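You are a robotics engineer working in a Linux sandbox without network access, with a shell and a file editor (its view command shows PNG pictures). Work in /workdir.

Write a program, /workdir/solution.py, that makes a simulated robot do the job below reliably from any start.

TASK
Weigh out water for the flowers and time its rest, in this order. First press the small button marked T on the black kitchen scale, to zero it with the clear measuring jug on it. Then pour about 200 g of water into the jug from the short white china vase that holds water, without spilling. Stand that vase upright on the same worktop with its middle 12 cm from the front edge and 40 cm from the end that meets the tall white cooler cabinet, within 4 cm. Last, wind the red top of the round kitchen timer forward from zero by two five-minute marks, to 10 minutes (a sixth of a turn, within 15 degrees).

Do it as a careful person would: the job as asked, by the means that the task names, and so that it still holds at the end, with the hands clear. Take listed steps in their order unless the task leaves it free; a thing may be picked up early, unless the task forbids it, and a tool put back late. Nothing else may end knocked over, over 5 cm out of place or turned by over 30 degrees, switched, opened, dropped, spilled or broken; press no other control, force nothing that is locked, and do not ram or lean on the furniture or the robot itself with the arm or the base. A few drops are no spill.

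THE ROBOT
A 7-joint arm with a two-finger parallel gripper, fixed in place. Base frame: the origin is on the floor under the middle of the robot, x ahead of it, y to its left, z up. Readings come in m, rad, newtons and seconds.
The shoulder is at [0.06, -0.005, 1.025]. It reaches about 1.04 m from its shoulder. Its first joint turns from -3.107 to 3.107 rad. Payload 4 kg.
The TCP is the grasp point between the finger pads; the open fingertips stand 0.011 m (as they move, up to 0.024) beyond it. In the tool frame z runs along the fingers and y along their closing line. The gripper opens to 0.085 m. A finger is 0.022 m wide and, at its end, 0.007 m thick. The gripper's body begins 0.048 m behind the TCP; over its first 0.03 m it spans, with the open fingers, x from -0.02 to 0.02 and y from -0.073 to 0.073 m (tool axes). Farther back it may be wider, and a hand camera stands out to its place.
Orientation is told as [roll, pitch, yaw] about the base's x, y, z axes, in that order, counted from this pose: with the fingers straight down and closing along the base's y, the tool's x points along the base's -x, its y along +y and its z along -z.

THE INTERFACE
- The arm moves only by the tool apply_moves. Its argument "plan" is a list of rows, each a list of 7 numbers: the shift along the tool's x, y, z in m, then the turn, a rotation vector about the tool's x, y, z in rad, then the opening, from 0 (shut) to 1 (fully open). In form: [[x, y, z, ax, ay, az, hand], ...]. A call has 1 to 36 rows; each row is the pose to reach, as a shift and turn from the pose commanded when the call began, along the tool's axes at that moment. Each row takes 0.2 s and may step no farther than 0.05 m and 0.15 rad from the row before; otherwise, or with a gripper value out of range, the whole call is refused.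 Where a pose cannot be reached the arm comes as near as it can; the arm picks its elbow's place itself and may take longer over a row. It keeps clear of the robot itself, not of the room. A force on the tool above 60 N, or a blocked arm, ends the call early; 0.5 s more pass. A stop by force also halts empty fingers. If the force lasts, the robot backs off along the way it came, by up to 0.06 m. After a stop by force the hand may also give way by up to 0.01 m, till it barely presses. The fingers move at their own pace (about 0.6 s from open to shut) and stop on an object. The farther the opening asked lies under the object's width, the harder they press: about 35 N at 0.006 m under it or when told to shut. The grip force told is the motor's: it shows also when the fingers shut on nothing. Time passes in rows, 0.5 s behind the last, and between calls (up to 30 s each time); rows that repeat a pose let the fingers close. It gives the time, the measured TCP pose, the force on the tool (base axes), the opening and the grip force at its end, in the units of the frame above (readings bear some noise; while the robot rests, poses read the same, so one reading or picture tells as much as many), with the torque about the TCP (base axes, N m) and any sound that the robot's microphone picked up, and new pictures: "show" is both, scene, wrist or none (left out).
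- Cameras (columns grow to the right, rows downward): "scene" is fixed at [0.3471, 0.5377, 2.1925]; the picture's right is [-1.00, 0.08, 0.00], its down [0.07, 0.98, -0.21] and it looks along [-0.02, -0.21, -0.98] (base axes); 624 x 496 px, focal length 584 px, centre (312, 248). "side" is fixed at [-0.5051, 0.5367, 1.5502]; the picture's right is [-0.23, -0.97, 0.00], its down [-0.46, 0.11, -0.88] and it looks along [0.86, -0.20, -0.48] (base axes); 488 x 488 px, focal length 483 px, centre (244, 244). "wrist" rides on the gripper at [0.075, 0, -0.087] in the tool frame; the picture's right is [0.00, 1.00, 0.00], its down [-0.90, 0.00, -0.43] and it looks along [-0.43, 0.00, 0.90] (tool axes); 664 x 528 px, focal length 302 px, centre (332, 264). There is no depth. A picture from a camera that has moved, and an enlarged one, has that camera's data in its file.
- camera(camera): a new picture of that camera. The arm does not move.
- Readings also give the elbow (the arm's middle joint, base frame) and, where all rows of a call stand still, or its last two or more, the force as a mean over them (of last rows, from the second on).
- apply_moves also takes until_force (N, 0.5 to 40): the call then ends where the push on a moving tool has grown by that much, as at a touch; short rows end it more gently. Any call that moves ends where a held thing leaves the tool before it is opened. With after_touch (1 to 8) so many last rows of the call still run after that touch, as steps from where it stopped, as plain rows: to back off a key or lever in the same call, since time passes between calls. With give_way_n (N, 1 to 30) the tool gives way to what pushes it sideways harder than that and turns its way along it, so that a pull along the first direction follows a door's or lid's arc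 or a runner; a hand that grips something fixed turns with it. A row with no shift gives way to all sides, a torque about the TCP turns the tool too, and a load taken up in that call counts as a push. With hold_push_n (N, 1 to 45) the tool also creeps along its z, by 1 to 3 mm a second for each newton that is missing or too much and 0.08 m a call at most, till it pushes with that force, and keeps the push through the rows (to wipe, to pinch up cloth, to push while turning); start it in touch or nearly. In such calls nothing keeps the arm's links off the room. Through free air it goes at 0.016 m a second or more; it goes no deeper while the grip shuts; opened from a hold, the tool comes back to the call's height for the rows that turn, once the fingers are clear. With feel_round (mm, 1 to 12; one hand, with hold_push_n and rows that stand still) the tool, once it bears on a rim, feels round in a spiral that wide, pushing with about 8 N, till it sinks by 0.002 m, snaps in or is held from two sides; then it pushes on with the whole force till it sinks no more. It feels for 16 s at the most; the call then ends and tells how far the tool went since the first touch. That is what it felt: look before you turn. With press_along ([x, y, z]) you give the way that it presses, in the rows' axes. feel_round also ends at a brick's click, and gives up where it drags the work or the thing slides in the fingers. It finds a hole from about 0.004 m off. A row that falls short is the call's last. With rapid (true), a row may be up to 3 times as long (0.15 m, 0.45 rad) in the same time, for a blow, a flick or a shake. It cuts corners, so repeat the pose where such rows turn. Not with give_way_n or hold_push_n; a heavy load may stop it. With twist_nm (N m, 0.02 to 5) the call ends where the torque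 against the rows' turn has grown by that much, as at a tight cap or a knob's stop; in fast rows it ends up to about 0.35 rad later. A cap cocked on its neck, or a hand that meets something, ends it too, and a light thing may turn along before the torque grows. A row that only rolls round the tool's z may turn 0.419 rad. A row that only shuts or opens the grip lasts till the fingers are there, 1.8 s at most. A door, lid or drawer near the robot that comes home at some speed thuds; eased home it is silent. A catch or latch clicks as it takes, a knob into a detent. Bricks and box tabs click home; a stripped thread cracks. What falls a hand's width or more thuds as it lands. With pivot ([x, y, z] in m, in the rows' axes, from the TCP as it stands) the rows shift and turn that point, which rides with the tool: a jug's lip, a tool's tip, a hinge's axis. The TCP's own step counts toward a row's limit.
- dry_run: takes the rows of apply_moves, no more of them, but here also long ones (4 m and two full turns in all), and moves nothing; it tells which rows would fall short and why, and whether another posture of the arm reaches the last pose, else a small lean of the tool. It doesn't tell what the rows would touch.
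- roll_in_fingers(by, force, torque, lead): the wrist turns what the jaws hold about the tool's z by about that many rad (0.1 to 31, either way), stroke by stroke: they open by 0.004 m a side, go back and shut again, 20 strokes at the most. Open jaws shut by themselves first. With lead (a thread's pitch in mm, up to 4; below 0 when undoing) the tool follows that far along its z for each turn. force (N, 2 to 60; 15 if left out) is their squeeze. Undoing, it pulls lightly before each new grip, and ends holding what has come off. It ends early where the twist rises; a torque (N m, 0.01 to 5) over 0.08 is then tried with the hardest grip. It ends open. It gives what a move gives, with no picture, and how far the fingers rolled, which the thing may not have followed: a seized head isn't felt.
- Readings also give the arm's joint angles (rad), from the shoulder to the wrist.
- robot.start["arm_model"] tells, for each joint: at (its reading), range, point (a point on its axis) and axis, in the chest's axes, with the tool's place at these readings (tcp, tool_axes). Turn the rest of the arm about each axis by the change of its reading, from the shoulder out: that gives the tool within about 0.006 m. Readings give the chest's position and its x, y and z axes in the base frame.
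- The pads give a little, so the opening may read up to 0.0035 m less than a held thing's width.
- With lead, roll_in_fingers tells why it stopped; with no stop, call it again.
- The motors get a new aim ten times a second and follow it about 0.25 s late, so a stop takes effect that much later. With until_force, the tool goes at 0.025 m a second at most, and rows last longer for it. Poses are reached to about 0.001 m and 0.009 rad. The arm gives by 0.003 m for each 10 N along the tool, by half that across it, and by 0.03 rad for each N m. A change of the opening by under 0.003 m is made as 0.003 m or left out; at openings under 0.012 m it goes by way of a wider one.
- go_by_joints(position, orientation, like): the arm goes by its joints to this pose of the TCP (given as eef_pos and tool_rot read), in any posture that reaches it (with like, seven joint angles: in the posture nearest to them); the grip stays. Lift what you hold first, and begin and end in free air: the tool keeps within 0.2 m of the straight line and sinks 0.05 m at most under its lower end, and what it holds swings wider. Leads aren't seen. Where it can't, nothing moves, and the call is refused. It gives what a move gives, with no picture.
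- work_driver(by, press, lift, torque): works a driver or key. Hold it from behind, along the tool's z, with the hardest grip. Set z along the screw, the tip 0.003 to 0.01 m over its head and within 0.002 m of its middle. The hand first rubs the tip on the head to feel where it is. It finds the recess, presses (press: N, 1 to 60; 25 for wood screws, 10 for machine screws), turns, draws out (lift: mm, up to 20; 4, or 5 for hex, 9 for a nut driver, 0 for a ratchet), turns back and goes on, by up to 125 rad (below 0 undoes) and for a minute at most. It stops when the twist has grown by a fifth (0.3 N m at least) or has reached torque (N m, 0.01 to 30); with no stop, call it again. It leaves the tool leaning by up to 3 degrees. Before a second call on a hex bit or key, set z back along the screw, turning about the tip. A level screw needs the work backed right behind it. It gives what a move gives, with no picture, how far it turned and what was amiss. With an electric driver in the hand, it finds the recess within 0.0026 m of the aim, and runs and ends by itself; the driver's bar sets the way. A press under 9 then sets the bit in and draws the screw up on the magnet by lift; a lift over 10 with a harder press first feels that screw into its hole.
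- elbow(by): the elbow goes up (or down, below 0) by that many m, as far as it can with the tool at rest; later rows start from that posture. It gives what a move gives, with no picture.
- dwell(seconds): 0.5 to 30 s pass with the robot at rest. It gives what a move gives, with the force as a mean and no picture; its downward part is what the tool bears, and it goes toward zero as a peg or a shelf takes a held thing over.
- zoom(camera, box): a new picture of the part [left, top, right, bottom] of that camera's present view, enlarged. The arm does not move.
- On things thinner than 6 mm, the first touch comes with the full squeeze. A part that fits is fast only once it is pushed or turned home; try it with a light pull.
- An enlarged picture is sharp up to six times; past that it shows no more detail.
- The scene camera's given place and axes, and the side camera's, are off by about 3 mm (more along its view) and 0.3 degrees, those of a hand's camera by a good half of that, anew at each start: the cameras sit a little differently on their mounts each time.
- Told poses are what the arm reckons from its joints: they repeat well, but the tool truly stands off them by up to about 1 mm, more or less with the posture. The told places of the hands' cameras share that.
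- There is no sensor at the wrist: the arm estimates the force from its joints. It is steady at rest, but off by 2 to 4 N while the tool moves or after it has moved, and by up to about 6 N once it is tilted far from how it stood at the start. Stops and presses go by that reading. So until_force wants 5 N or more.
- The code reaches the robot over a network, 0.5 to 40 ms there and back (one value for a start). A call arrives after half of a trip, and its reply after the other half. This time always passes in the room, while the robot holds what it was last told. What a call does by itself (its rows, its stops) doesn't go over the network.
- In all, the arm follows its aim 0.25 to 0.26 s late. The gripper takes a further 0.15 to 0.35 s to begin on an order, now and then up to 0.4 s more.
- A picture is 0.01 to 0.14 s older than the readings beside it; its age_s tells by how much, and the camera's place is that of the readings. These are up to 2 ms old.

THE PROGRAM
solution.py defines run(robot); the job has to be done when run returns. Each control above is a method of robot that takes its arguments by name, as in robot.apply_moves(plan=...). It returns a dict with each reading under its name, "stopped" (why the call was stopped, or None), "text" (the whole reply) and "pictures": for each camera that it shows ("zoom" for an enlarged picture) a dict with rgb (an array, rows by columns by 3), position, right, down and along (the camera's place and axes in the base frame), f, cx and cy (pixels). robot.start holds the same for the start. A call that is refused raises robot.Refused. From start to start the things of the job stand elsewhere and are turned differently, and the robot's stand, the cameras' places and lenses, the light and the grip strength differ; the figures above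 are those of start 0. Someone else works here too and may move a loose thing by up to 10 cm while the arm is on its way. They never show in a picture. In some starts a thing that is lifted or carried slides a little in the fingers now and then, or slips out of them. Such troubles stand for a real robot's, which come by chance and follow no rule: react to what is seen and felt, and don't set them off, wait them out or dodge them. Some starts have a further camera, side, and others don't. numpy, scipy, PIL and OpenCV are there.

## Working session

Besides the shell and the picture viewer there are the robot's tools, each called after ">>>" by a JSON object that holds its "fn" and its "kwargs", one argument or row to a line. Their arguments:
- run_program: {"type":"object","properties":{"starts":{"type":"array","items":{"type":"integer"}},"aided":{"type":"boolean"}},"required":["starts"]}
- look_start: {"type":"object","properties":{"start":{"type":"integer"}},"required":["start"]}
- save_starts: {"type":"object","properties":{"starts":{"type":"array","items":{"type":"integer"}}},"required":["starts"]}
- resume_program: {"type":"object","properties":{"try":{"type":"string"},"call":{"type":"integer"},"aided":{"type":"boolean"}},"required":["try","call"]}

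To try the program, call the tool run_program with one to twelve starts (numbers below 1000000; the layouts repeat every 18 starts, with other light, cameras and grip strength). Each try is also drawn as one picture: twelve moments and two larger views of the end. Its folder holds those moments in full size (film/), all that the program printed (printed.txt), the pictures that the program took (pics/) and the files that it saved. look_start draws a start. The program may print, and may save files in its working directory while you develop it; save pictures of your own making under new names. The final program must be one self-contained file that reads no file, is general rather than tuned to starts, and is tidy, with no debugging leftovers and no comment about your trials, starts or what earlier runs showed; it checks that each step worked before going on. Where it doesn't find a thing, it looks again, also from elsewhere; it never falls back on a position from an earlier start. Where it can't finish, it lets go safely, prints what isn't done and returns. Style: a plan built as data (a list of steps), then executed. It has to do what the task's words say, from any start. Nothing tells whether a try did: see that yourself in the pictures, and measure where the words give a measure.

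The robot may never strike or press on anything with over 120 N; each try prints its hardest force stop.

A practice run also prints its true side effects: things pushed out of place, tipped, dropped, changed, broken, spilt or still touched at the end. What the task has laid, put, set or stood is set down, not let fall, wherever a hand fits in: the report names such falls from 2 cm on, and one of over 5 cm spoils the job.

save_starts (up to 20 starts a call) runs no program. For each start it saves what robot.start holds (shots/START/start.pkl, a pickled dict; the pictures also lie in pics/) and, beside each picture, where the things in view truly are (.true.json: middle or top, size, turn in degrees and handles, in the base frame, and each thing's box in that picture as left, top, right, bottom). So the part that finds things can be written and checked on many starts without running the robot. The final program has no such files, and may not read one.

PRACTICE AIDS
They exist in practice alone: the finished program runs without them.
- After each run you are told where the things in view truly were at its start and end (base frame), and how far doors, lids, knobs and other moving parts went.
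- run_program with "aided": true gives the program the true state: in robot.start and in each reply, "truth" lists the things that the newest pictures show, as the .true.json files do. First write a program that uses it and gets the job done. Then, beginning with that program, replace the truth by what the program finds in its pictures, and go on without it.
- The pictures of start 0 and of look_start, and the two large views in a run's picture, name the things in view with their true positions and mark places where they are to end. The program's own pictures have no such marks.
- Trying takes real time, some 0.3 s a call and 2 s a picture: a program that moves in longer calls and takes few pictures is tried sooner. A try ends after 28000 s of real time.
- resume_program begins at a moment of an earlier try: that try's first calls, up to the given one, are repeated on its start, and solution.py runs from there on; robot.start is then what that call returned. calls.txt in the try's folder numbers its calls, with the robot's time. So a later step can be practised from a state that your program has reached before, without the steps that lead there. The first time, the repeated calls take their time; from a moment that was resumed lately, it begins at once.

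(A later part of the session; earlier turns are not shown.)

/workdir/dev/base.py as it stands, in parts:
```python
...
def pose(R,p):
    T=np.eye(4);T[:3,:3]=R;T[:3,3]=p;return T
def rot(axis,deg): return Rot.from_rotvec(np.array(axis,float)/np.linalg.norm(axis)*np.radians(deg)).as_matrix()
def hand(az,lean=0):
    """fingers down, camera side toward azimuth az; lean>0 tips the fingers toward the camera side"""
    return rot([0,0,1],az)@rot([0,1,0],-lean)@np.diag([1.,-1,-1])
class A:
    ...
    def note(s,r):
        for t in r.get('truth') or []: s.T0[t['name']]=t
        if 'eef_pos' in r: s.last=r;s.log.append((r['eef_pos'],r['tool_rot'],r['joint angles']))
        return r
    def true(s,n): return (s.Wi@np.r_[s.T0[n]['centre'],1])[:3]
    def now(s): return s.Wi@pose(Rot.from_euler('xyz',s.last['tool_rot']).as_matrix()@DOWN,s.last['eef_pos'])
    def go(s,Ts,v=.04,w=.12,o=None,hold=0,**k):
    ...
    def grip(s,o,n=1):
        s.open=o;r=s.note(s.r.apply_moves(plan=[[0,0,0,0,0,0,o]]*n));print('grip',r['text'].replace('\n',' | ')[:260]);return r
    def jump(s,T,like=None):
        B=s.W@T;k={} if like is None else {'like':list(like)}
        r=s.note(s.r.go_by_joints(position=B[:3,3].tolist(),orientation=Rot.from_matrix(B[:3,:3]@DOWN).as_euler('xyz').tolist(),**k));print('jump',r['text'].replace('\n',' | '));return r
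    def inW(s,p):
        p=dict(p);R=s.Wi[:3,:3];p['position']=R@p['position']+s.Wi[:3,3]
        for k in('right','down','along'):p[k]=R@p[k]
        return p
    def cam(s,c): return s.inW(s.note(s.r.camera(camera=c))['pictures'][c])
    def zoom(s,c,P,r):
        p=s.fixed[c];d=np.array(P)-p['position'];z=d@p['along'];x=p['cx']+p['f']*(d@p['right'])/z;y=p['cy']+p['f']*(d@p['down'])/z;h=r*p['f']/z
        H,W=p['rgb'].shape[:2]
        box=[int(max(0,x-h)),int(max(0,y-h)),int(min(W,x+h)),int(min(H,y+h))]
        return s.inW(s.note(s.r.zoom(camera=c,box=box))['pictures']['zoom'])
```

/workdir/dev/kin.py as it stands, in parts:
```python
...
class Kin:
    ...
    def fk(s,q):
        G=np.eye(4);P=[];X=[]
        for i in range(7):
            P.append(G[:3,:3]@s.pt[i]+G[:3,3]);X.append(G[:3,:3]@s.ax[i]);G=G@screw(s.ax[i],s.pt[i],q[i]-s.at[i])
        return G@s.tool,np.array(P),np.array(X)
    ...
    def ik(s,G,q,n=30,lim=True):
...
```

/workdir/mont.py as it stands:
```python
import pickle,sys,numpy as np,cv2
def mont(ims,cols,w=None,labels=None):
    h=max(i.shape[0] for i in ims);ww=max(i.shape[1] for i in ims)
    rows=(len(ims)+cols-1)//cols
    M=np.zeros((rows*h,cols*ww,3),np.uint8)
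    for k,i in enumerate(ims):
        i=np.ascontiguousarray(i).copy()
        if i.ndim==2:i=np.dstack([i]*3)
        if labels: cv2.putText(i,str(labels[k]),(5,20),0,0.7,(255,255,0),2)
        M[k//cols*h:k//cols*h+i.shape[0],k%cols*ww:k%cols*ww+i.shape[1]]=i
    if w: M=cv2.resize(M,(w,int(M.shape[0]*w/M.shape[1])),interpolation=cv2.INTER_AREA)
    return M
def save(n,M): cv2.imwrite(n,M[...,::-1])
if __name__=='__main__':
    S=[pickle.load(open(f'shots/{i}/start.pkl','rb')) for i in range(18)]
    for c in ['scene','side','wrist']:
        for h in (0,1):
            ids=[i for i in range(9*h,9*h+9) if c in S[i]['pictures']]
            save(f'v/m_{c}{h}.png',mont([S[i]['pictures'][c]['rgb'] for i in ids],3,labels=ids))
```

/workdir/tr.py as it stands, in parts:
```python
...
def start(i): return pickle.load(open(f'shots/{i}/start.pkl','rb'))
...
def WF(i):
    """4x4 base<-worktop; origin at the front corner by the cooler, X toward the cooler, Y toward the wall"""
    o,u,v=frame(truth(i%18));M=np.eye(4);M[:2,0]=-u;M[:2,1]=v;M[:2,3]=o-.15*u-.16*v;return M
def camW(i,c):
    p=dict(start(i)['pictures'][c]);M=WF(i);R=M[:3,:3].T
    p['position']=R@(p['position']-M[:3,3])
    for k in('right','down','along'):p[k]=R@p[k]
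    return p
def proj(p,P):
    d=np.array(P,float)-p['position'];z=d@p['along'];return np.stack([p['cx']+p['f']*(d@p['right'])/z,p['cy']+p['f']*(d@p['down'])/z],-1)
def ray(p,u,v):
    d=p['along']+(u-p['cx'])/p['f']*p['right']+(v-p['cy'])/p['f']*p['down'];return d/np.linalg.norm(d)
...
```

View /workdir/v/a.png

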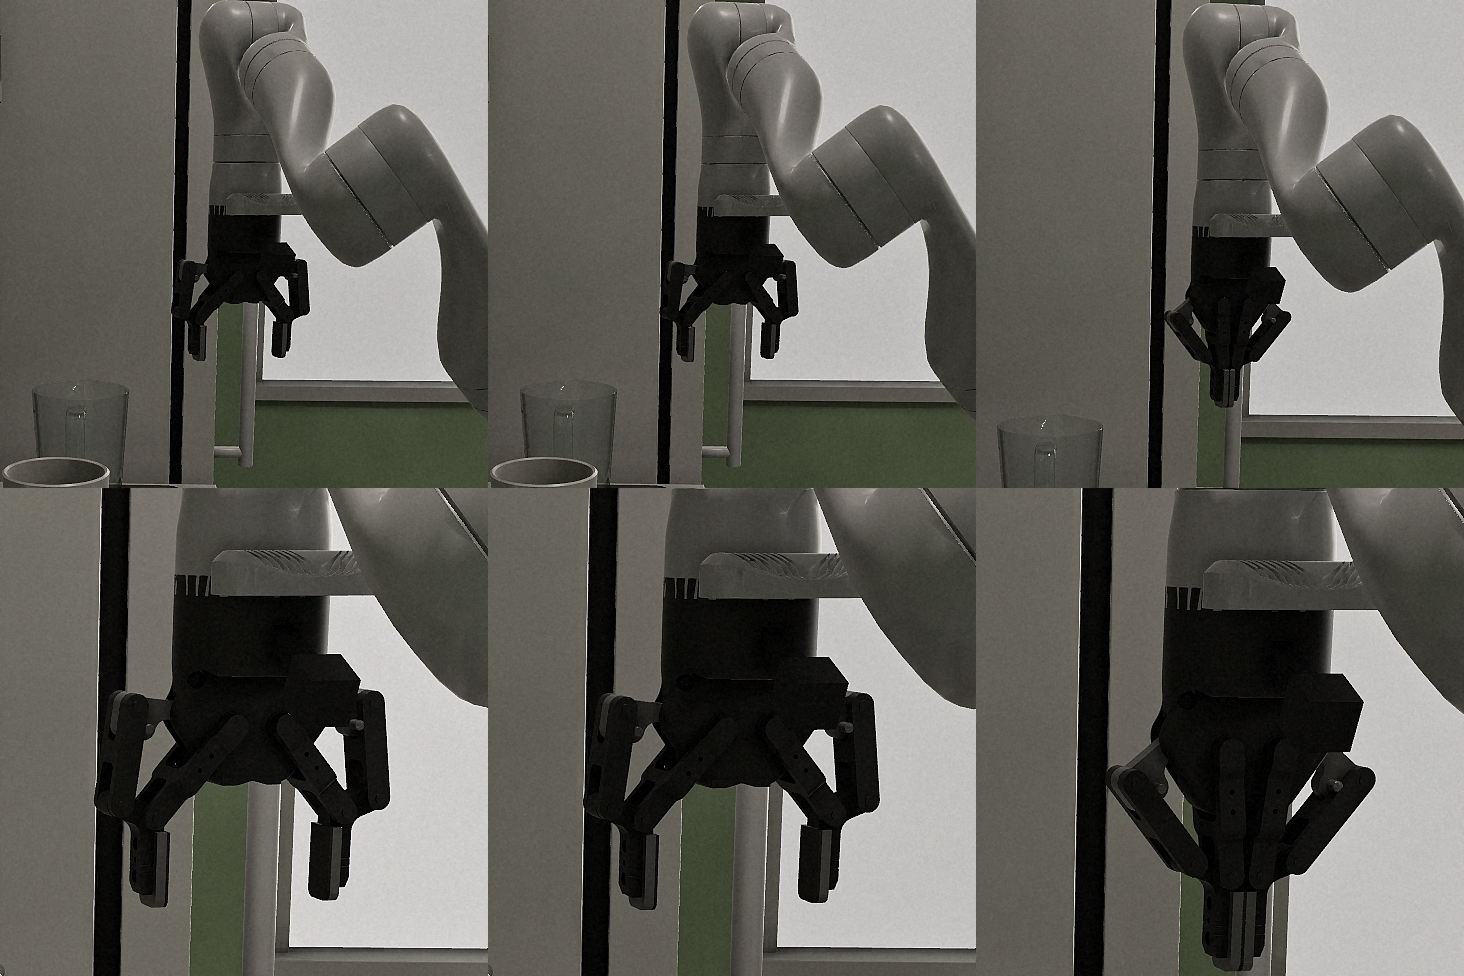

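```bash
cd /workdir; cat > dev/e2.py <<'E'
def canon(K,T):
    best=None
    for j7 in (-2,0,2):
        q0=K.at.copy();d=T[:3,3]-K.pt[1]
        x=np.cross(K.ax[1],[0,0,1]);a=np.arctan2(x[0]*d[1]-x[1]*d[0],x[0]*d[0]+x[1]*d[1])
        q,e=K.ik(T,[(K.at[0]+a+np.pi)%(2*np.pi)-np.pi,.2,0,1.4,0,1.5,j7],n=80)
        if e<1e-3 and (best is None or abs(q[6])<abs(best[6])):best=q
    return best
def run(robot):
    a=A(robot);a.fixed={c:a.inW(p) for c,p in robot.start['pictures'].items()};out={}
    K=Kin(robot.start,a.Wi)
    T=pose(hand(90,10),[-.3,.05,1.15]);q=canon(K,T);print(q);a.jump(T,q)
    a.go(pose(hand(90,0),[-.3,.05,1.15]))
    out['a']=(a.zoom('side',[-.3,.05,1.32],.25),a.zoom('side',[-.3,.05,1.22],.12),a.now())
    a.go(pose(hand(90,20),[-.15,.03,1.15]));a.cam('wrist')
    a.grip(0)
    H=hand(0,0);H=rot([1,0,0],15)@hand(180)
    a.go(pose(H,[-.095,.04,1.10]));a.cam('wrist')
    b=a.true('kitchen scale tare button')
    a.go(pose(H,[-.095,.074,.95]-.024*H[:,2]));a.cam('wrist');a.zoom('side',[-.12,.1,1.0],.15)
    r=a.go(pose(H,[-.095,.074,.92]-.024*H[:,2]),v=.002,until_force=6);print(r['text']);a.zoom('side',b,.05)
    a.go(pose(H,[-.095,.04,1.1]));a.cam('wrist')
    a.go(pose(hand(90,20),[-.3,.0,1.15]));a.zoom('scene',[-.15,.075,.93],.05)
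    v=a.true('china posy vase')
    a.go(pose(hand(90,20),[v[0],v[1]-.1,1.15]),o=.5);a.cam('wrist')
    H=rot([0,1,0],3.6)@hand(90)
    a.go(pose(H,[v[0]+.046,v[1],1.11]));a.cam('wrist')
    a.go(pose(H,[v[0]+.045,v[1],1.056]),v=.02,hold=1);a.cam('wrist')
    pickle.dump((out,a.log,a.W),open('o.pkl','wb'))
E
cat dev/base.py dev/kin.py dev/e2.py > solution.py
```

```text
(no output)
```

>>> {"fn": "run_program", "kwargs": {
  "starts": [0],
  "aided": true
}}

```text
start 0: the program ran to its end; ended at 32 s after 24 calls; force stops 0; side effects: none; picture: runs/004_start0/film.png
truly, at the start (base frame, m): kitchen scale tare button middle [0.544, 0.098, 0.929], slid to -0.0 (shut 0.0, open 0.002); china posy vase middle [0.285, 0.438, 0.99], turned -177.0 degrees; measuring jug middle [0.568, 0.221, 1.0], turned 135.0 degrees; dial middle [0.211, 0.661, 0.958], turned to 0.0 degrees (shut 0.0, open 355.0); kitchen scale middle [0.566, 0.198, 0.919], turned -45.0 degrees; flower cooler door middle [0.824, -0.261, 0.956], turned to 0.0 degrees (shut 0.0, open 112.0)
truly, at the end (base frame, m): kitchen scale tare button middle [0.544, 0.098, 0.929], slid to -0.0 (shut 0.0, open 0.002); china posy vase middle [0.285, 0.438, 0.99], turned -177.0 degrees; measuring jug middle [0.568, 0.221, 1.0], turned 135.0 degrees; dial middle [0.211, 0.661, 0.958], turned to 0.0 degrees (shut 0.0, open 355.0); kitchen timer middle [0.211, 0.661, 0.927], turned 73.0 degrees; lid middle [0.58, 0.552, 0.998], turned -45.0 degrees; flower food tin middle [0.58, 0.552, 0.95], turned -45.0 degrees; teaspoon middle [0.304, 0.686, 0.917], turned 135.0 degrees; top sink unit drawer middle [0.504, 0.379, 0.787], slid to 0.0 (shut 0.0, open 0.475); kitchen scale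 middle [0.566, 0.198, 0.919], turned -45.0 degrees; sponge middle [0.467, 0.721, 0.926]; kettle switch middle [0.731, 0.479, 0.948], turned to 0.0 degrees (shut 0.0, open 14.0)
truly, parts that move: kitchen scale tare button slides from 0 (shut) to 2 (open) mm: -0 at the start, -0 to 1.7 on the way, -0 at the end; dial turns from 0 (shut) to 355 (open) degrees: 0 at the start, 0 to 0 on the way, 0 at the end; flower cooler door turns from 0 (shut) to 112 (open) degrees: 0 at the start, 0 to 0 on the way, 0 at the end; top sink unit drawer slides from 0 (shut) to 475 (open) mm: 0 at the start, 0 to 0 on the way, 0 at the end; kettle lid turns from 0 (shut) to 82 (open) degrees: -0 at the start, -0 to -0 on the way, -0 at the end; kettle switch turns from 0 (shut) to 14 (open) degrees: 0 at the start, 0 to 0 on the way, 0 at the end; second sink unit drawer slides from 0 (shut) to 475 (open) mm: 0 at the start, 0 to 0 on the way, 0 at the end
 ft_force: [0.2, 1.4, -1.4] | mean force: [0.17, 1.24, -1.37] | wrist_torque: [-0.2, 0.01, -0.1] | grip_width: 0.0 | gripper_force: 26.7 | joint angles: [0.087, 0.066, 0.0, 1
t 16.5 at [-0.0949  0.0406  1.0997] err [ 0.0001  0.0006 -0.0003] [-0.0058 -0.      0.0004] q [-0.058, 0.229, -0.129, 1.459, -0.147, 1.264, 2.321] F [0.0, 1.5, 0.4] [-0.42, 0.11, -0.15] g 0.0 26.4
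t 17.9 at [-0.0951  0.0675  0.9726] err [-0.0001 -0.0003 -0.0006] [ 0.0032 -0.002   0.0014] q [-0.031, 0.361, -0.155, 1.703, -0.141, 0.878, 2.327] F [-0.1, 0.1, 1.1] [-0.18, 0.09, -0.02] g 0.0 27.0
STOP stopped in row 14: the force on the tool changed by as much as was asked; the commanded pose now lies on the row's line, as far along as the tool got
t 21.4 at [-0.0948  0.0674  0.9528] err [ 0.0002 -0.0004  0.0096] [ 0.0052 -0.002   0.0004] q [-0.037, 0.387, -0.164, 1.738, -0.143, 0.815, 2.335] F [0.1, -0.3, 2.7] [-0.07, 0.2, -0.14] g 0.0 26.3
time_s: 21.4
eef_pos: [0.5395, 0.0932, 0.9528]
tool_rot: [0.267, -0.002, -0.785]
ft_force: [0.1, -0.3, 2.7]
wrist_torque: [-0.07, 0.2, -0.14]
grip_width: 0.0
gripper_force: 26.3
joint angles: [-0.037, 0.387, -0.164, 1.738, -0.143, 0.815, 2.335]
elbow: [0.2171, -0.011, 1.4148]
joints allow a turn about the tool's z of: [6.283, -1.745]
chest position: [-0.0001, 0.0, 1.0249]
chest axes: [[1.0, 0.0, 0.0], [0.0, 1.0, 0.0], [0.0, 0.0, 1.0]]
heard: click
stopped in row 14: the force on the tool changed by as much as was asked; the commanded pose now lies on the row's line, as far along as the tool got
t 22.7 at [-0.0954  0.041   1.0992] err [-0.0004  0.001  -0.0008] [ 0.0002  0.004  -0.0016] q [-0.089, 0.229, -0.169, 1.463, -0.141, 1.258, 2.314] F [0.1, 1.0, -0.3] [-0.18, 0.11, -0.18] g 0.0 26.3
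t 26.1 at [-0.2996  0.0002  1.1501] err [0.0004 0.0002 0.0001] [-0.0061 -0.0047 -0.0035] q [0.077, -0.175, -0.328, 1.728, -0.185, 1.26, 0.401] F [1.2, 0.6, -1.5] [-0.09, 0.2, -0.21] g 0.0 26.1
t 28.7 at [-0.5178  0.0316  1.1508] err [0.0007 0.0003 0.0008] [0.0019 0.0028 0.0052] q [0.278, -0.012, -0.988, 1.59, 0.154, 1.248, -0.503] F [1.4, -0.3, -0.1] [0.02, 0.25, -0.16] g 0.0424 0.1
t 29.8 at [-0.4725  0.1307  1.1095] err [ 0.0001 -0.0006 -0.0005] [-0.      0.0052  0.0002] q [0.48, 0.527, -0.906, 1.138, 0.349, 1.62, -0.497] F [0.6, -0.7, 0.4] [0.11, 0.12, -0.15] g 0.0424 0.0
t 31.9 at [-0.4744  0.1313  1.0562] err [-0.0008  0.0001  0.0002] [-0.005  -0.0048 -0.0018] q [0.471, 0.546, -0.881, 1.285, 0.361, 1.47, -0.52] F [1.4, -1.1, 0.5] [-0.06, 0.14, 0.05] g 0.0424 0.0
```

```bash
cd /workdir; head -3 runs/004_start0/printed.txt; cat > pm.py <<'E'
import glob,cv2,sys,os
from mont import *
r=sys.argv[1];a=int(sys.argv[2]) if len(sys.argv)>2 else 1;b=int(sys.argv[3]) if len(sys.argv)>3 else 999
cols=int(sys.argv[4]) if len(sys.argv)>4 else 4
fs=[f for f in sorted(glob.glob(f'runs/{r}/pics/*.png')) if a<=int(os.path.basename(f)[:3])<=b]
save('v/a.png',mont([cv2.imread(f)[...,::-1] for f in fs],cols,w=min(1800,cols*600),labels=[os.path.basename(f)[:-4] for f in fs]))
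E
python3 pm.py 004_start0; cat runs/004_start0/calls.txt | tail -3
```

```text
[ 0.4241  0.0689 -0.1713  1.471  -0.0216  1.4312  0.1927]
jump time_s: 9.3 | eef_pos: [0.3822, 0.2256, 1.1505] | tool_rot: [-0.004, 0.173, -2.356] | ft_force: [2.2, -1.2, -0.7] | wrist_torque: [0.05, 0.38, 0.06] | grip_width: 0.0853 | gripper_force: 0.1 | joint angles: [0.354, 0.073, -0.243, 1.466, -0.019, 1.435, 0.192] | elbow: [0.0889, 0.0049, 1.445] | chest position: [-0.0001, 0.0, 1.0249] | chest axes: [[1.0, 0.0, 0.0], [0.0, 1.0, 0.0], [0.0, 0.0, 1.0]]
t 10.2 at [-0.3006  0.0503  1.1498] err [-0.0006  0.0003 -0.0002] [ 0.007  -0.005  -0.0018] q [0.464, 0.194, -0.192, 1.312, 0.04, 1.632, 0.134] F [1.8, -0.9, -0.4] [0.09, 0.18, -0.27] g 0.0853 0.0
22 29.9 s camera
23 31.9 s apply_moves
24 32.0 s camera
```

View /workdir/v/a.png

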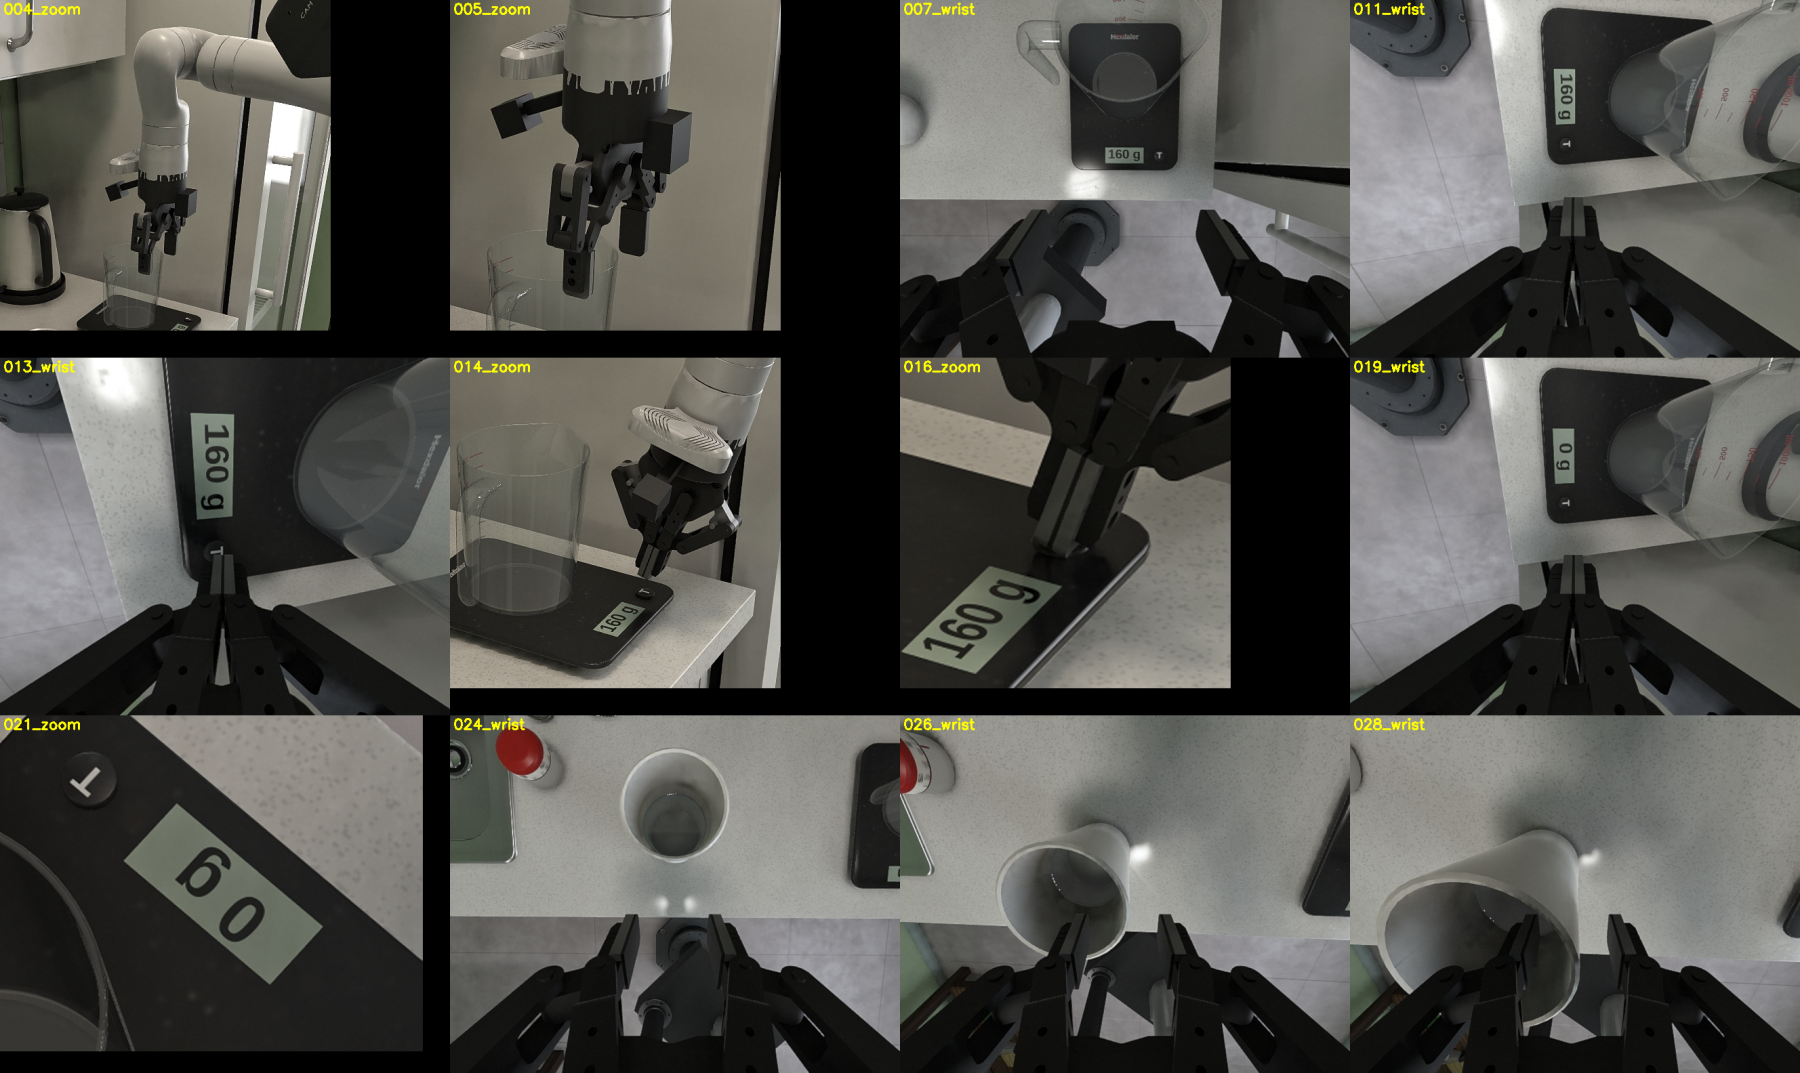

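```bash
cd /workdir; cat > dev/e3.py <<'E'
def boot(robot):
    st=pickle.loads(ST)
    now=robot.start
    class R:
        start=st
        def __getattr__(s,k): return getattr(robot,k)
    a=A(R());a.fixed={c:a.inW(p) for c,p in st['pictures'].items()};a.note(now);a.open=min(1,now['grip_width']/.085)
    return a,Kin(st,a.Wi)
def vase(a):
    a.note(a.r.camera(camera='side'))
    t=a.T0['china posy vase'];T=a.now();c=a.true('china posy vase')
    print('   vase',c,'tilt',t['tilt'],t['foot_top_z'],'in hand',T[:3,:3].T@(c-T[:3,3]),'tool tilt',np.degrees(np.arccos(-T[2,2])).round(1))
def run(robot):
    a,K=boot(robot)
    vase(a)
    a.grip(.15);a.grip(0);vase(a)
    T=a.now();T[2,3]+=.02;a.go(T,v=.005);vase(a);a.cam('wrist');a.zoom('side',a.true('china posy vase')+[0,0,.03],.14)
    print(a.r.dwell(seconds=5)['text']);vase(a)
    T[2,3]+=.06;a.go(T,v=.01);vase(a)
    for k in range(4):
        T[:3,:3]=rot([0,1,0],-10)@T[:3,:3];a.go(T,w=.04);vase(a)
    a.cam('wrist');a.zoom('side',a.true('china posy vase')+[0,0,.03],.14)
E
cat > mk.sh <<'E'
#!/bin/bash
# mk.sh start files...
s=$1; shift
python3 - $s <<'P' > /tmp/st.py
import pickle,sys,json,glob
i=sys.argv[1]
s=pickle.load(open(f'/workdir/shots/{i}/start.pkl','rb'))
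for p in s['pictures'].values():
    import numpy as np
    p['rgb']=np.zeros(p['rgb'].shape[:2]+(0,),np.uint8)
s['truth']=[t for f in glob.glob(f'/workdir/shots/{i}/pics/*.true.json') for t in json.load(open(f))['things']]
print('ST='+repr(pickle.dumps(s)))
P
cat /tmp/st.py "$@" > /workdir/solution.py
E
chmod +x mk.sh; ./mk.sh 0 dev/base.py dev/kin.py dev/e3.py
```

```text
(no output)
```

>>> {"fn": "resume_program", "kwargs": {
  "try": "004_start0",
  "call": 23,
  "aided": true
}}

```text
start 0: the program ran to its end; ended at 50 s after 22 calls; force stops 0; side effects: dirty vase tipped; dirty vase is still touched; picture: runs/005_start0/film.png
truly, at the start (base frame, m): kitchen scale tare button middle [0.544, 0.098, 0.929], slid to -0.0 (shut 0.0, open 0.002); china posy vase middle [0.285, 0.438, 0.99], turned -177.0 degrees; measuring jug middle [0.568, 0.221, 1.0], turned 135.0 degrees; dial middle [0.211, 0.661, 0.958], turned to 0.0 degrees (shut 0.0, open 355.0); kitchen scale middle [0.566, 0.198, 0.919], turned -45.0 degrees; flower cooler door middle [0.824, -0.261, 0.956], turned to 0.0 degrees (shut 0.0, open 112.0)
truly, at the end (base frame, m): kitchen scale tare button middle [0.544, 0.098, 0.929], slid to -0.0 (shut 0.0, open 0.002); china posy vase middle [0.322, 0.4, 1.058], turned -170.0 degrees; measuring jug middle [0.568, 0.221, 1.0], turned 135.0 degrees; right sink unit worktop top [0.509, 0.464, 0.91], turned -45.0 degrees; dial middle [0.211, 0.661, 0.958], turned to 0.0 degrees (shut 0.0, open 355.0); lid middle [0.58, 0.552, 0.998], turned -45.0 degrees; kitchen timer middle [0.211, 0.661, 0.927], turned 73.0 degrees; flower food tin middle [0.58, 0.552, 0.95], turned -45.0 degrees; teaspoon middle [0.304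, 0.686, 0.917], turned 135.0 degrees; kitchen scale middle [0.566, 0.198, 0.919], turned -45.0 degrees; top sink unit drawer middle [0.504, 0.379, 0.787], slid to 0.0 (shut 0.0, open 0.475); sponge middle [0.467, 0.721, 0.926]
truly, parts that move: kitchen scale tare button slides from 0 (shut) to 2 (open) mm: -0 at the start, -0 to 1.7 on the way, -0 at the end; dial turns from 0 (shut) to 355 (open) degrees: 0 at the start, 0 to 0 on the way, 0 at the end; flower cooler door turns from 0 (shut) to 112 (open) degrees: 0 at the start, 0 to 0 on the way, 0 at the end; top sink unit drawer slides from 0 (shut) to 475 (open) mm: 0 at the start, 0 to 0 on the way, 0 at the end; kettle lid turns from 0 (shut) to 82 (open) degrees: -0 at the start, -0 to -0 on the way, -0 at the end; kettle switch turns from 0 (shut) to 14 (open) degrees: 0 at the start, 0 to 0 on the way, 0 at the end; second sink unit drawer slides from 0 (shut) to 475 (open) mm: 0 at the start, 0 to 0 on the way, 0 at the end
.0063 | gripper_force: 34.6 | joint angles: [0.475, 0.546, -0.
   vase [-0.5186  0.1313  0.99  ] tilt 0 [0.91, 1.07] in hand [-0.     -0.041   0.0686] tool tilt 3.1
t 36.2 at [-0.4737  0.131   1.076 ] err [ 0.0002 -0.0005 -0.0003] [ 0.004  0.002 -0.   ] q [0.478, 0.532, -0.881, 1.237, 0.354, 1.52, -0.511] F [1.8, 0.1, -8.4] [-0.49, 0.18, -0.2] g 0.0063 34.5
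   vase [-0.5178  0.1306  1.01  ] tilt 0 [0.93, 1.091] in hand [-0.0005 -0.0404  0.0684] tool tilt 3.2
time_s: 41.8
eef_pos: [0.3166, 0.4062, 1.0762]
tool_rot: [-0.056, 0.0, -2.358]
ft_force: [2.0, 0.5, -8.0]
mean force: [2.02, 0.42, -8.05]
wrist_torque: [-0.51, 0.19, -0.19]
grip_width: 0.0063
gripper_force: 34.7
joint angles: [0.478, 0.532, -0.881, 1.237, 0.354, 1.52, -0.511]
elbow: [0.2493, 0.09, 1.39]
chest position: [0.0, 0.0001, 1.0249]
chest axes: [[1.0, 0.0, -0.0001], [0.0, 1.0, -0.0001], [0.0001, 0.0001, 1.0]]
   vase [-0.5186  0.1313  1.01  ] tilt 0 [0.93, 1.091] in hand [ 0.0002 -0.0411  0.0684] tool tilt 3.2
t 43.8 at [-0.4736  0.1317  1.137 ] err [0.0004 0.0002 0.0007] [ 0.006  0.002 -0.   ] q [0.52, 0.527, -0.897, 1.04, 0.361, 1.712, -0.496] F [1.4, 0.1, -8.6] [-0.37, 0.0, -0.15] g 0.0063 34.7
   vase [-0.5178  0.132   1.071 ] tilt 0 [0.99, 1.151] in hand [ 0.0001 -0.0405  0.0684] tool tilt 3.2
t 45.5 at [-0.4744  0.1316  1.1357] err [-0.0004  0.0001 -0.0006] [-0.0104  0.0056 -0.0014] q [0.686, 0.555, -0.824, 0.977, 0.496, 1.824, -0.55] F [0.7, -0.1, -7.9] [-0.17, -0.01, -0.17] g 0.0063 35.1
   vase [-0.5065  0.1306  1.063 ] tilt 10 [0.973, 1.154] in hand [-0.0002 -0.0403  0.0685] tool tilt 6.6
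t 47.1 at [-0.4738  0.1319  1.1373] err [0.0001 0.0004 0.001 ] [ 0.0081  0.     -0.0017] q [0.831, 0.574, -0.756, 0.955, 0.637, 1.902, -0.595] F [1.4, -0.8, -8.7] [-0.08, 0.15, -0.13] g 0.0063 34.3
   vase [-0.4924  0.132   1.06  ] tilt 20 [0.962, 1.158] in hand [-0.0004 -0.0403  0.0686] tool tilt 16.9
t 48.6 at [-0.4743  0.1317  1.1353] err [-0.0004  0.0002 -0.001 ] [-0.0044 -0.0034  0.0018] q [0.969, 0.627, -0.688, 0.92, 0.766, 2.002, -0.611] F [1.9, 0.7, -8.7] [-0.08, 0.32, -0.21] g 0.0063 34.9
   vase [-0.4797  0.1306  1.056 ] tilt 30 [0.953, 1.159] in hand [-0.0006 -0.0409  0.0682] tool tilt 27.1
t 50.2 at [-0.4739  0.1311  1.1366] err [ 0.0001 -0.0004  0.0003] [ 0.0039 -0.0019  0.0001] q [1.157, 0.635, -0.419, 0.92, 0.778, 2.019, -0.567] F [1.3, 0.2, -8.1] [0.03, 0.36, -0.19] g 0.0063 35.5
   vase [-0.4655  0.1306  1.058 ] tilt 40 [0.953, 1.162] in hand [-0.0007 -0.0407  0.0678] tool tilt 37.0
```

```bash
cd /workdir; cat > t.py <<'E'
exec(open('dev/base.py').read());exec(open('dev/kin.py').read())
import tr
from mont import *
HAND=np.array([[0,0,.012,.016],[0,0,-.012,.022],[0,.03,-.04,.026],[0,-.03,-.04,.026],[0,.05,-.062,.024],[0,-.05,-.062,.024],[0,0,-.08,.042],[0,0,-.125,.044],[0,0,-.17,.047],[0,0,-.215,.05],
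 [-.042,0,-.08,.03],[.085,0,-.1,.025],[.06,.025,-.15,.028],[.06,-.025,-.15,.028]])
def balls(K,q):
    T,P,X=K.fk(q)
    B=[np.c_[HAND[:,:3]@T[:3,:3].T+T[:3,3],HAND[:,3]]]
    for a,b,n,r in((1,3,7,.065),(3,5,6,.062)):
        B.append(np.c_[np.linspace(P[a],P[b],n)[1:-1],[r]*(n-2)])
    B.append([[*(P[5]+T[:3,2]*.045),.06]])
    for j,h,r in((3,.03,.056),(5,.03,.05)):
        B.append([[*(P[j]+s*h*X[j]),r] for s in(-1,1)])
    return np.vstack(B)
def draw(p,B,k=1):
    im=cv2.resize(p['rgb'],None,fx=k,fy=k)
    for b in B:
        z=(b[:3]-p['position'])@p['along'];u=tr.proj(p,b[:3])*k
        cv2.circle(im,(int(u[0]),int(u[1])),int(b[3]*p['f']/z*k),(255,255,0),1)
    return im
out,log,W=pickle.load(open('runs/004_start0/o.pkl','rb'));Wi=np.linalg.inv(W)
K=Kin(tr.start(0),Wi);B=balls(K,log[2][2]);ims=[draw(out['a'][0],B),draw(out['a'][1],B)]
for i,c in((1,'side'),(1,'scene'),(6,'scene'),(12,'side'),(16,'scene'),(3,'scene')):
    s=tr.start(i);K=Kin(s,np.eye(4));ims.append(draw(s['pictures'][c],balls(K,s['joint angles'])))
save('v/a.png',mont(ims,4,w=1900))
def tri(obs):
    A=np.zeros((3,3));b=np.zeros(3)
    for i,c,u,v in obs:
        p=tr.start(i)['pictures'][c];d=tr.ray(p,u,v);Q=np.eye(3)-np.outer(d,d);A+=Q;b+=Q@p['position']
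    X=np.linalg.solve(A,b);return X.round(3),[float(np.linalg.norm(tr.proj(tr.start(i)['pictures'][c],X)-[u,v]).round(1)) for i,c,u,v in obs]
def s(i,x,y): k=i%9; return (i,'side',x-488*(k%3),y-488*(k//3))
def c(i,x,y): k=i%9; return (i,'scene',x-624*(k%3),y-496*(k//3))
print('mast foot',tri([c(0,458,213),c(1,1062,343),c(3,152,724),c(7,1140,1332),c(14,1368,946),c(15,122,1410)]))
print('head',tri([c(1,1185,303),c(13,1180,745),s(10,888,55),s(13,898,535),s(17,1380,1015)]))
print('plate corner',tri([c(0,361,113),c(2,1684,147),c(5,1697,678),c(1,1062,195)]),tri([c(0,455,107),c(2,1786,169),c(5,1797,717)]))
E
python3 t.py
```

```text
mast foot (array([-0.048,  0.172,  0.768]), [1.2, 2.0, 4.3, 2.8, 4.2, 4.6])
head (array([-0.019,  0.183,  1.526]), [6.1, 3.5, 5.7, 5.9, 0.8])
plate corner (array([ 0.157, -0.129,  0.733]), [2.9, 1.5, 4.8, 0.7]) (array([-0.094, -0.135,  0.729]), [1.1, 2.4, 2.7])
```

View /workdir/v/a.png

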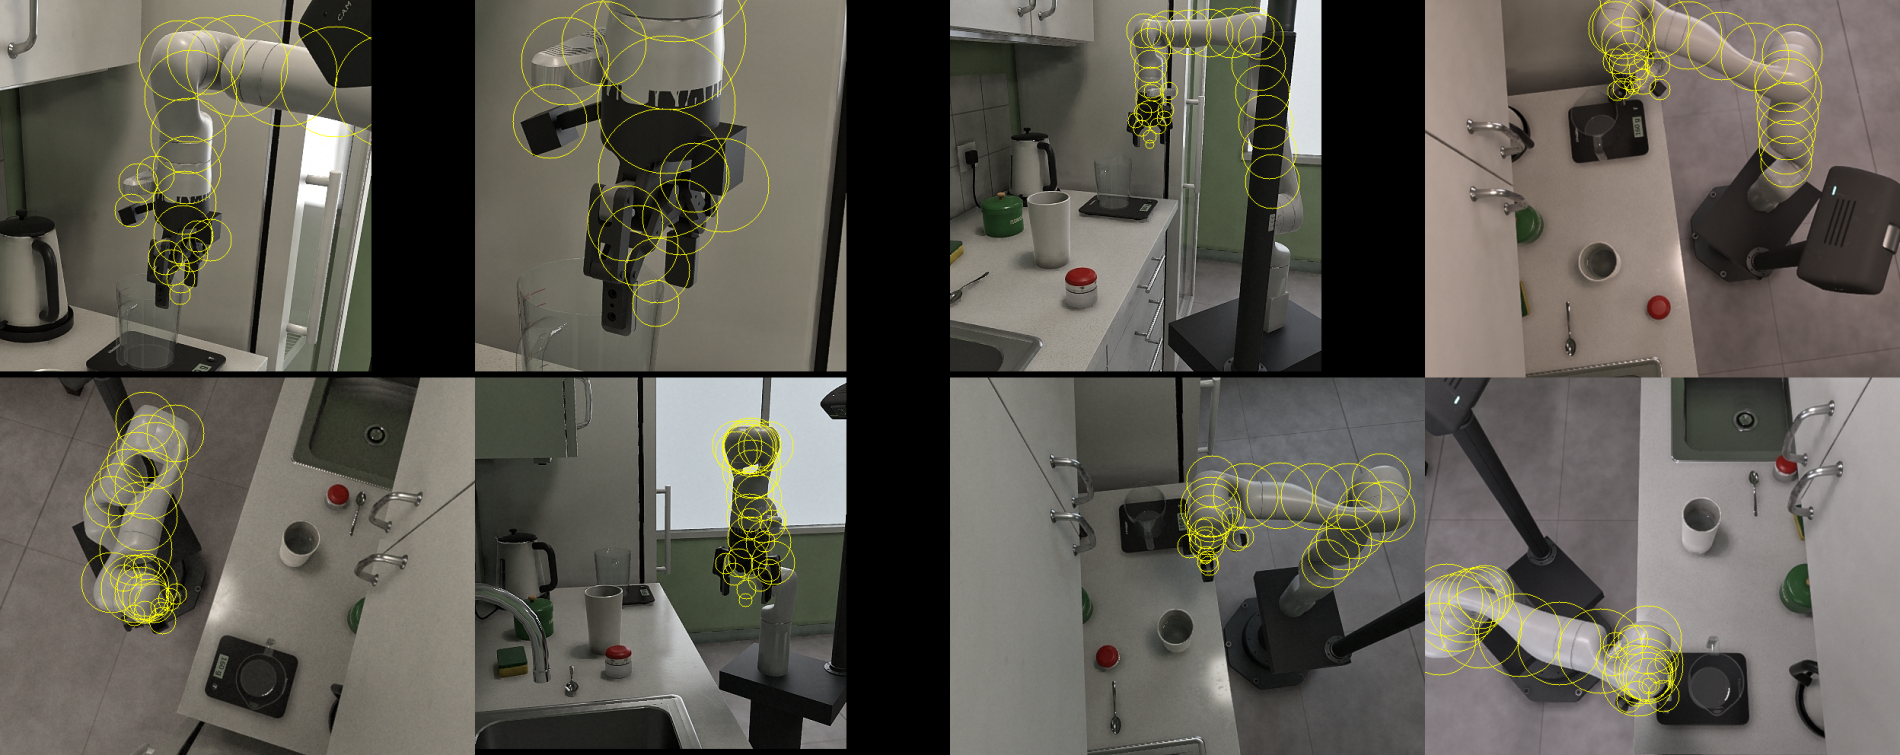

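```bash
cd /workdir; cat > dev/plan0.py <<'E'
import numpy as np
from scipy.spatial.transform import Rotation as Rot
UP=np.array([0.,0,1])
def turn(axis,deg): return Rot.from_rotvec(np.array(axis,float)/np.linalg.norm(axis)*np.radians(deg)).as_matrix()
def pose(R=np.eye(3),p=(0,0,0)):
    T=np.eye(4);T[:3,:3]=R;T[:3,3]=p;return T
HAND=np.array([[0,0,.012,.016],[0,0,-.012,.022],[0,.03,-.04,.026],[0,-.03,-.04,.026],[0,.05,-.062,.024],[0,-.05,-.062,.024],[0,0,-.08,.042],[0,0,-.125,.044],[0,0,-.17,.047],[0,0,-.215,.05],[0,0,-.265,.06],
 [-.042,0,-.085,.032],[.085,0,-.1,.025],[.06,.025,-.15,.028],[.06,-.025,-.15,.028]])
class Arm:
    def __init__(s,start,Wi):
        m=start['arm_model'];C=Wi@pose(np.array(start['chest axes']).T,start['chest position'])
        s.at=np.array(m['at']);s.lo,s.hi=np.array(m['range']).T
        s.pt=np.array(m['point'])@C[:3,:3].T+C[:3,3];s.ax=np.array(m['axis'])@C[:3,:3].T;s.ax/=np.linalg.norm(s.ax,axis=1)[:,None]
        s.tool=C@pose(Rot.from_matrix(np.array(m['tool_axes']).T).as_matrix(),m['tcp'])
        s.K=np.array([np.cross(np.eye(3),a) for a in s.ax]);s.Wi=Wi
    def fk(s,q):
        G=np.broadcast_to(np.eye(3),(len(q),3,3));t=np.zeros((len(q),3));P=[];X=[]
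        for i in range(7):
            P.append(G@s.pt[i]+t);X.append(G@s.ax[i]);d=(q[:,i]-s.at[i])[:,None,None]
            G=G@(np.eye(3)+np.sin(d)*s.K[i]+(1-np.cos(d))*(s.K[i]@s.K[i]));t=P[-1]-G@s.pt[i]
        return G@s.tool[:3,:3],G@s.tool[:3,3]+t,np.stack(P,1),np.stack(X,1)
    def ik(s,T,q,n):
        for k in range(n+1):
            R,p,P,X=s.fk(q)
            e=np.c_[T[:,:3,3]-p,Rot.from_matrix(T[:,:3,:3]@R.transpose(0,2,1)).as_rotvec()]
            if k==n:break
            Jt=np.concatenate([np.cross(X,p[:,None]-P),X],2)
            d=(Jt@np.linalg.solve(Jt.transpose(0,2,1)@Jt+1e-4*np.eye(6),e[...,None]))[...,0]
            q=np.clip(q+d*np.minimum(1,.4/(abs(d).max(1,keepdims=True)+1e-9)),s.lo,s.hi)
        return q,np.linalg.norm(e*[1,1,1,.3,.3,.3],axis=1)
    def balls(s,q):
        R,p,P,X=s.fk(q)
        C=[HAND[:,:3]@R.transpose(0,2,1)+p[:,None]];r=list(HAND[:,3])
        for a,b,n,rr in((1,3,7,.062),(3,5,6,.06)):
            C.append(np.linspace(P[:,a],P[:,b],n,axis=1)[:,1:-1]);r+=[rr]*(n-2)
        for j,rr in((3,.056),(5,.05)):
            C.append(P[:,j,None]+np.array([-.03,.03])[:,None]*X[:,j,None]);r+=[rr]*2
        return np.concatenate(C,1),np.array(r)
    def seeds(s,p):
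        d=p-s.pt[1];x=np.cross(s.ax[1],UP);a=s.at[0]+np.arctan2(x[0]*d[1]-x[1]*d[0],x[:2]@d[:2]);a=(a+np.pi)%(2*np.pi)-np.pi
        return np.array([[a+.6*sw,.5+.3*abs(sw),-sw,1.3,.3*sw,1.4,j7] for sw in(-1.8,-1.2,-.6,0,.6,1.2,1.8) for j7 in(-1.5,1.5)])
BOX=np.array([[-2,0,0,0,.7,.91],[-2,.61,0,1,1,3],[-.8,.29,1.42,0,.7,2.2],[-.47,.245,1.45,-.33,.3,1.63],[.055,0,0,.7,.7,2.2],[.09,-.067,.88,.12,0,1.27]])
def gap(C,r,cyl):
    g=np.full(C.shape[:-1],9.)
    for b in BOX:
        d=np.maximum(b[:3]-C,C-b[3:]);g=np.minimum(g,np.linalg.norm(np.maximum(d,0),axis=-1)+np.minimum(d.max(-1),0))
    for x,y,rr,z0,z1 in cyl:
        a=np.hypot(C[...,0]-x,C[...,1]-y)-rr;b=np.maximum(C[...,2]-z1,z0-C[...,2]);g=np.minimum(g,np.hypot(np.maximum(a,0),np.maximum(b,0))+np.minimum(np.maximum(a,b),0))
    return (g-r).min(-1)
def sight(C,r,a,b):
    d=(b-a)/np.linalg.norm(b-a);D=C-a;t=np.clip(D@d,0,None)
    return (np.linalg.norm(D-t[...,None]*d,axis=-1)-r).min(-1)
def gripof(side,beta=0):
    return pose(turn([0,1,0],3.4)@turn([1,0,0],beta)@turn(UP,90*side)@np.diag([1.,-1,-1]),[.0443,0,.146])
def stand(x,y,z,az): return pose(turn(UP,az),[x,y,z])
def tipped(lip,th,az):
    R=turn(UP,az)@turn([0,1,0],-th);return pose(R,np.array(lip)-R@[-.048,0,.16])
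def between(a,b,n):
    rv=Rot.from_matrix(a[:3,:3].T@b[:3,:3]).as_rotvec()
    return [pose(a[:3,:3]@Rot.from_rotvec(rv*t).as_matrix(),a[:3,3]+(b[:3,3]-a[:3,3])*t) for t in np.arange(1,n+1)/n]
E
cat > t.py <<'E'
exec(open('dev/plan0.py').read())
import tr,time
np.set_printoptions(precision=2,suppress=True,linewidth=220)
J=np.array([-.15,.178,1.073])
def lip(th,az,s=.01):
    a=np.radians(max(0,87-th));return J+turn(UP,az)@[s,0,(.072-s)*np.tan(a)+.015/np.cos(a)]
for i in range(18):
    st=tr.start(i);Wi=np.linalg.inv(tr.WF(i));A=Arm(st,Wi)
    cam=tr.camW(i,'scene')['position'];cs=tr.camW(i,'side')['position']
    m=Wi@[-.048,.172,0,1];h=Wi@[-.02,.18,0,1]
    cyl=[(m[0],m[1],.03,0,1.55),(h[0],h[1],.1,1.47,1.6),(-.125,.47,.085,0,1.16),(-.183,.375,.025,0,1.12),(-.15,.178,.06,0,1.073)]
    row=[]
    for az in(-30,-20,-10,0,10,20,30,40):
        best=[-9,-9,-9]
        for side in(1,-1):
            Ts=[tipped(lip(th,az),th,az)@gripof(side) for th in(45,55,65,75,85)]
            q=A.seeds(Ts[0][:3,3]);N=len(q);q,e=A.ik(np.tile(Ts[0],(N,1,1)),q,40);ok=e<.002;G=np.full(N,9.);S=G.copy();S2=G.copy()
            for k,T in enumerate(Ts):
                q,e=A.ik(np.tile(T,(N,1,1)),q,4);ok&=(e<.002)&(np.minimum(q-A.lo,A.hi-q).min(1)>.05)&(q[:,3]>.3)
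                C,r=A.balls(q);G=np.minimum(G,gap(C,r,cyl))
                if k>=2:
                    for dx in(-.02,.015):
                        S=np.minimum(S,sight(C,r,np.array([-.15+dx,.075,.928]),cam));S2=np.minimum(S2,sight(C,r,np.array([-.15+dx,.075,.928]),cs))
            ok&=G>.015
            if ok.any(): best=[max(best[0],G[ok].max()),max(best[1],S[ok].max()),max(best[2],S2[ok].max())]
        row.append('%4d/%4d/%4d'%tuple(np.array(best)*1000) if best[0]>-9 else '      --      ')
    print('%2d'%i,' | '.join(row))
E
time python3 t.py
```

```text
 0       --       |       --       |       --       |   31/   0/ 141 |   43/ -22/ 138 |   43/ -36/ 101 |   43/ -37/  77 |   43/ -36/  77
 1       --       |       --       |       --       |   30/  13/ 177 |   43/ -18/ 146 |   43/ -20/ 127 |   43/ -37/ 124 |   43/ -55/ 137
 2       --       |       --       |       --       |   29/   4/  80 |   43/ -18/  67 |   43/ -47/  78 |   43/ -47/ 106 |   43/ -32/ 128
 3       --       |       --       |       --       |   31/  38/ 144 |   43/  34/ 125 |   43/  31/ 123 |   43/  23/ 137 |   43/  14/ 158
 4       --       |       --       |       --       |   31/   0/ 162 |   43/ -25/ 177 |   43/ -41/ 147 |   43/ -43/ 128 |   43/ -37/ 126
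 5       --       |       --       |       --       |   30/  22/ 171 |   43/  -5/ 168 |   43/ -27/ 141 |   43/ -50/ 127 |   43/ -40/ 132
 6       --       |       --       |       --       |   30/  19/ 142 |   43/  16/ 128 |   43/  10/ 132 |   43/   1/ 149 |   43/  -2/ 167
 7       --       |       --       |       --       |   30/   0/ 111 |   43/ -30/ 132 |   43/ -33/ 116 |   43/ -50/  86 |   43/ -31/  78
 8       --       |       --       |       --       |   31/   4/ 156 |   43/   3/ 130 |   43/ -18/ 119 |   43/   1/ 126 |   43/  -6/ 145
 9       --       |       --       |       --       |   30/  59/ 134 |   43/  50/ 113 |   43/  44/ 110 |   43/  19/ 125 |   43/ -10/ 147
10       --       |       --       |       --       |   30/  78/ 142 |   43/  70/ 134 |   43/  64/ 103 |   43/  51/  76 |   43/  28/  70
11       --       |       --       |       --       |   31/ -13/ 139 |   43/ -42/ 114 |   43/ -48/ 106 |   43/ -40/ 117 |   43/ -22/ 140
12       --       |       --       |       --       |   30/  32/ 116 |   43/  18/ 115 |   43/  10/ 130 |   43/   7/ 151 |   43/   3/ 165
13       --       |       --       |       --       |   31/  21/ 141 |   43/ -32/ 103 |   43/ -39/  77 |   43/ -44/  71 |   43/ -45/  88
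14       --       |       --       |       --       |       --       |       --       |       --       |       --       |       --      
15       --       |       --       |       --       |   31/  65/ 132 |   43/  56/ 100 |   43/  48/  83 |   43/  44/  87 |   43/  39/ 110
16       --       |       --       |       --       |   31/   4/  49 |   43/ -23/  63 |   43/ -41/  93 |   43/ -49/ 113 |   43/ -27/ 137
17       --       |       --       |       --       |   31/  30/ 157 |   43/  24/ 122 |   43/  -2/  93 |   43/ -30/  83 |   43/ -50/  95
real	0m11.373s
user	0m11.071s
sys	0m0.404s
```

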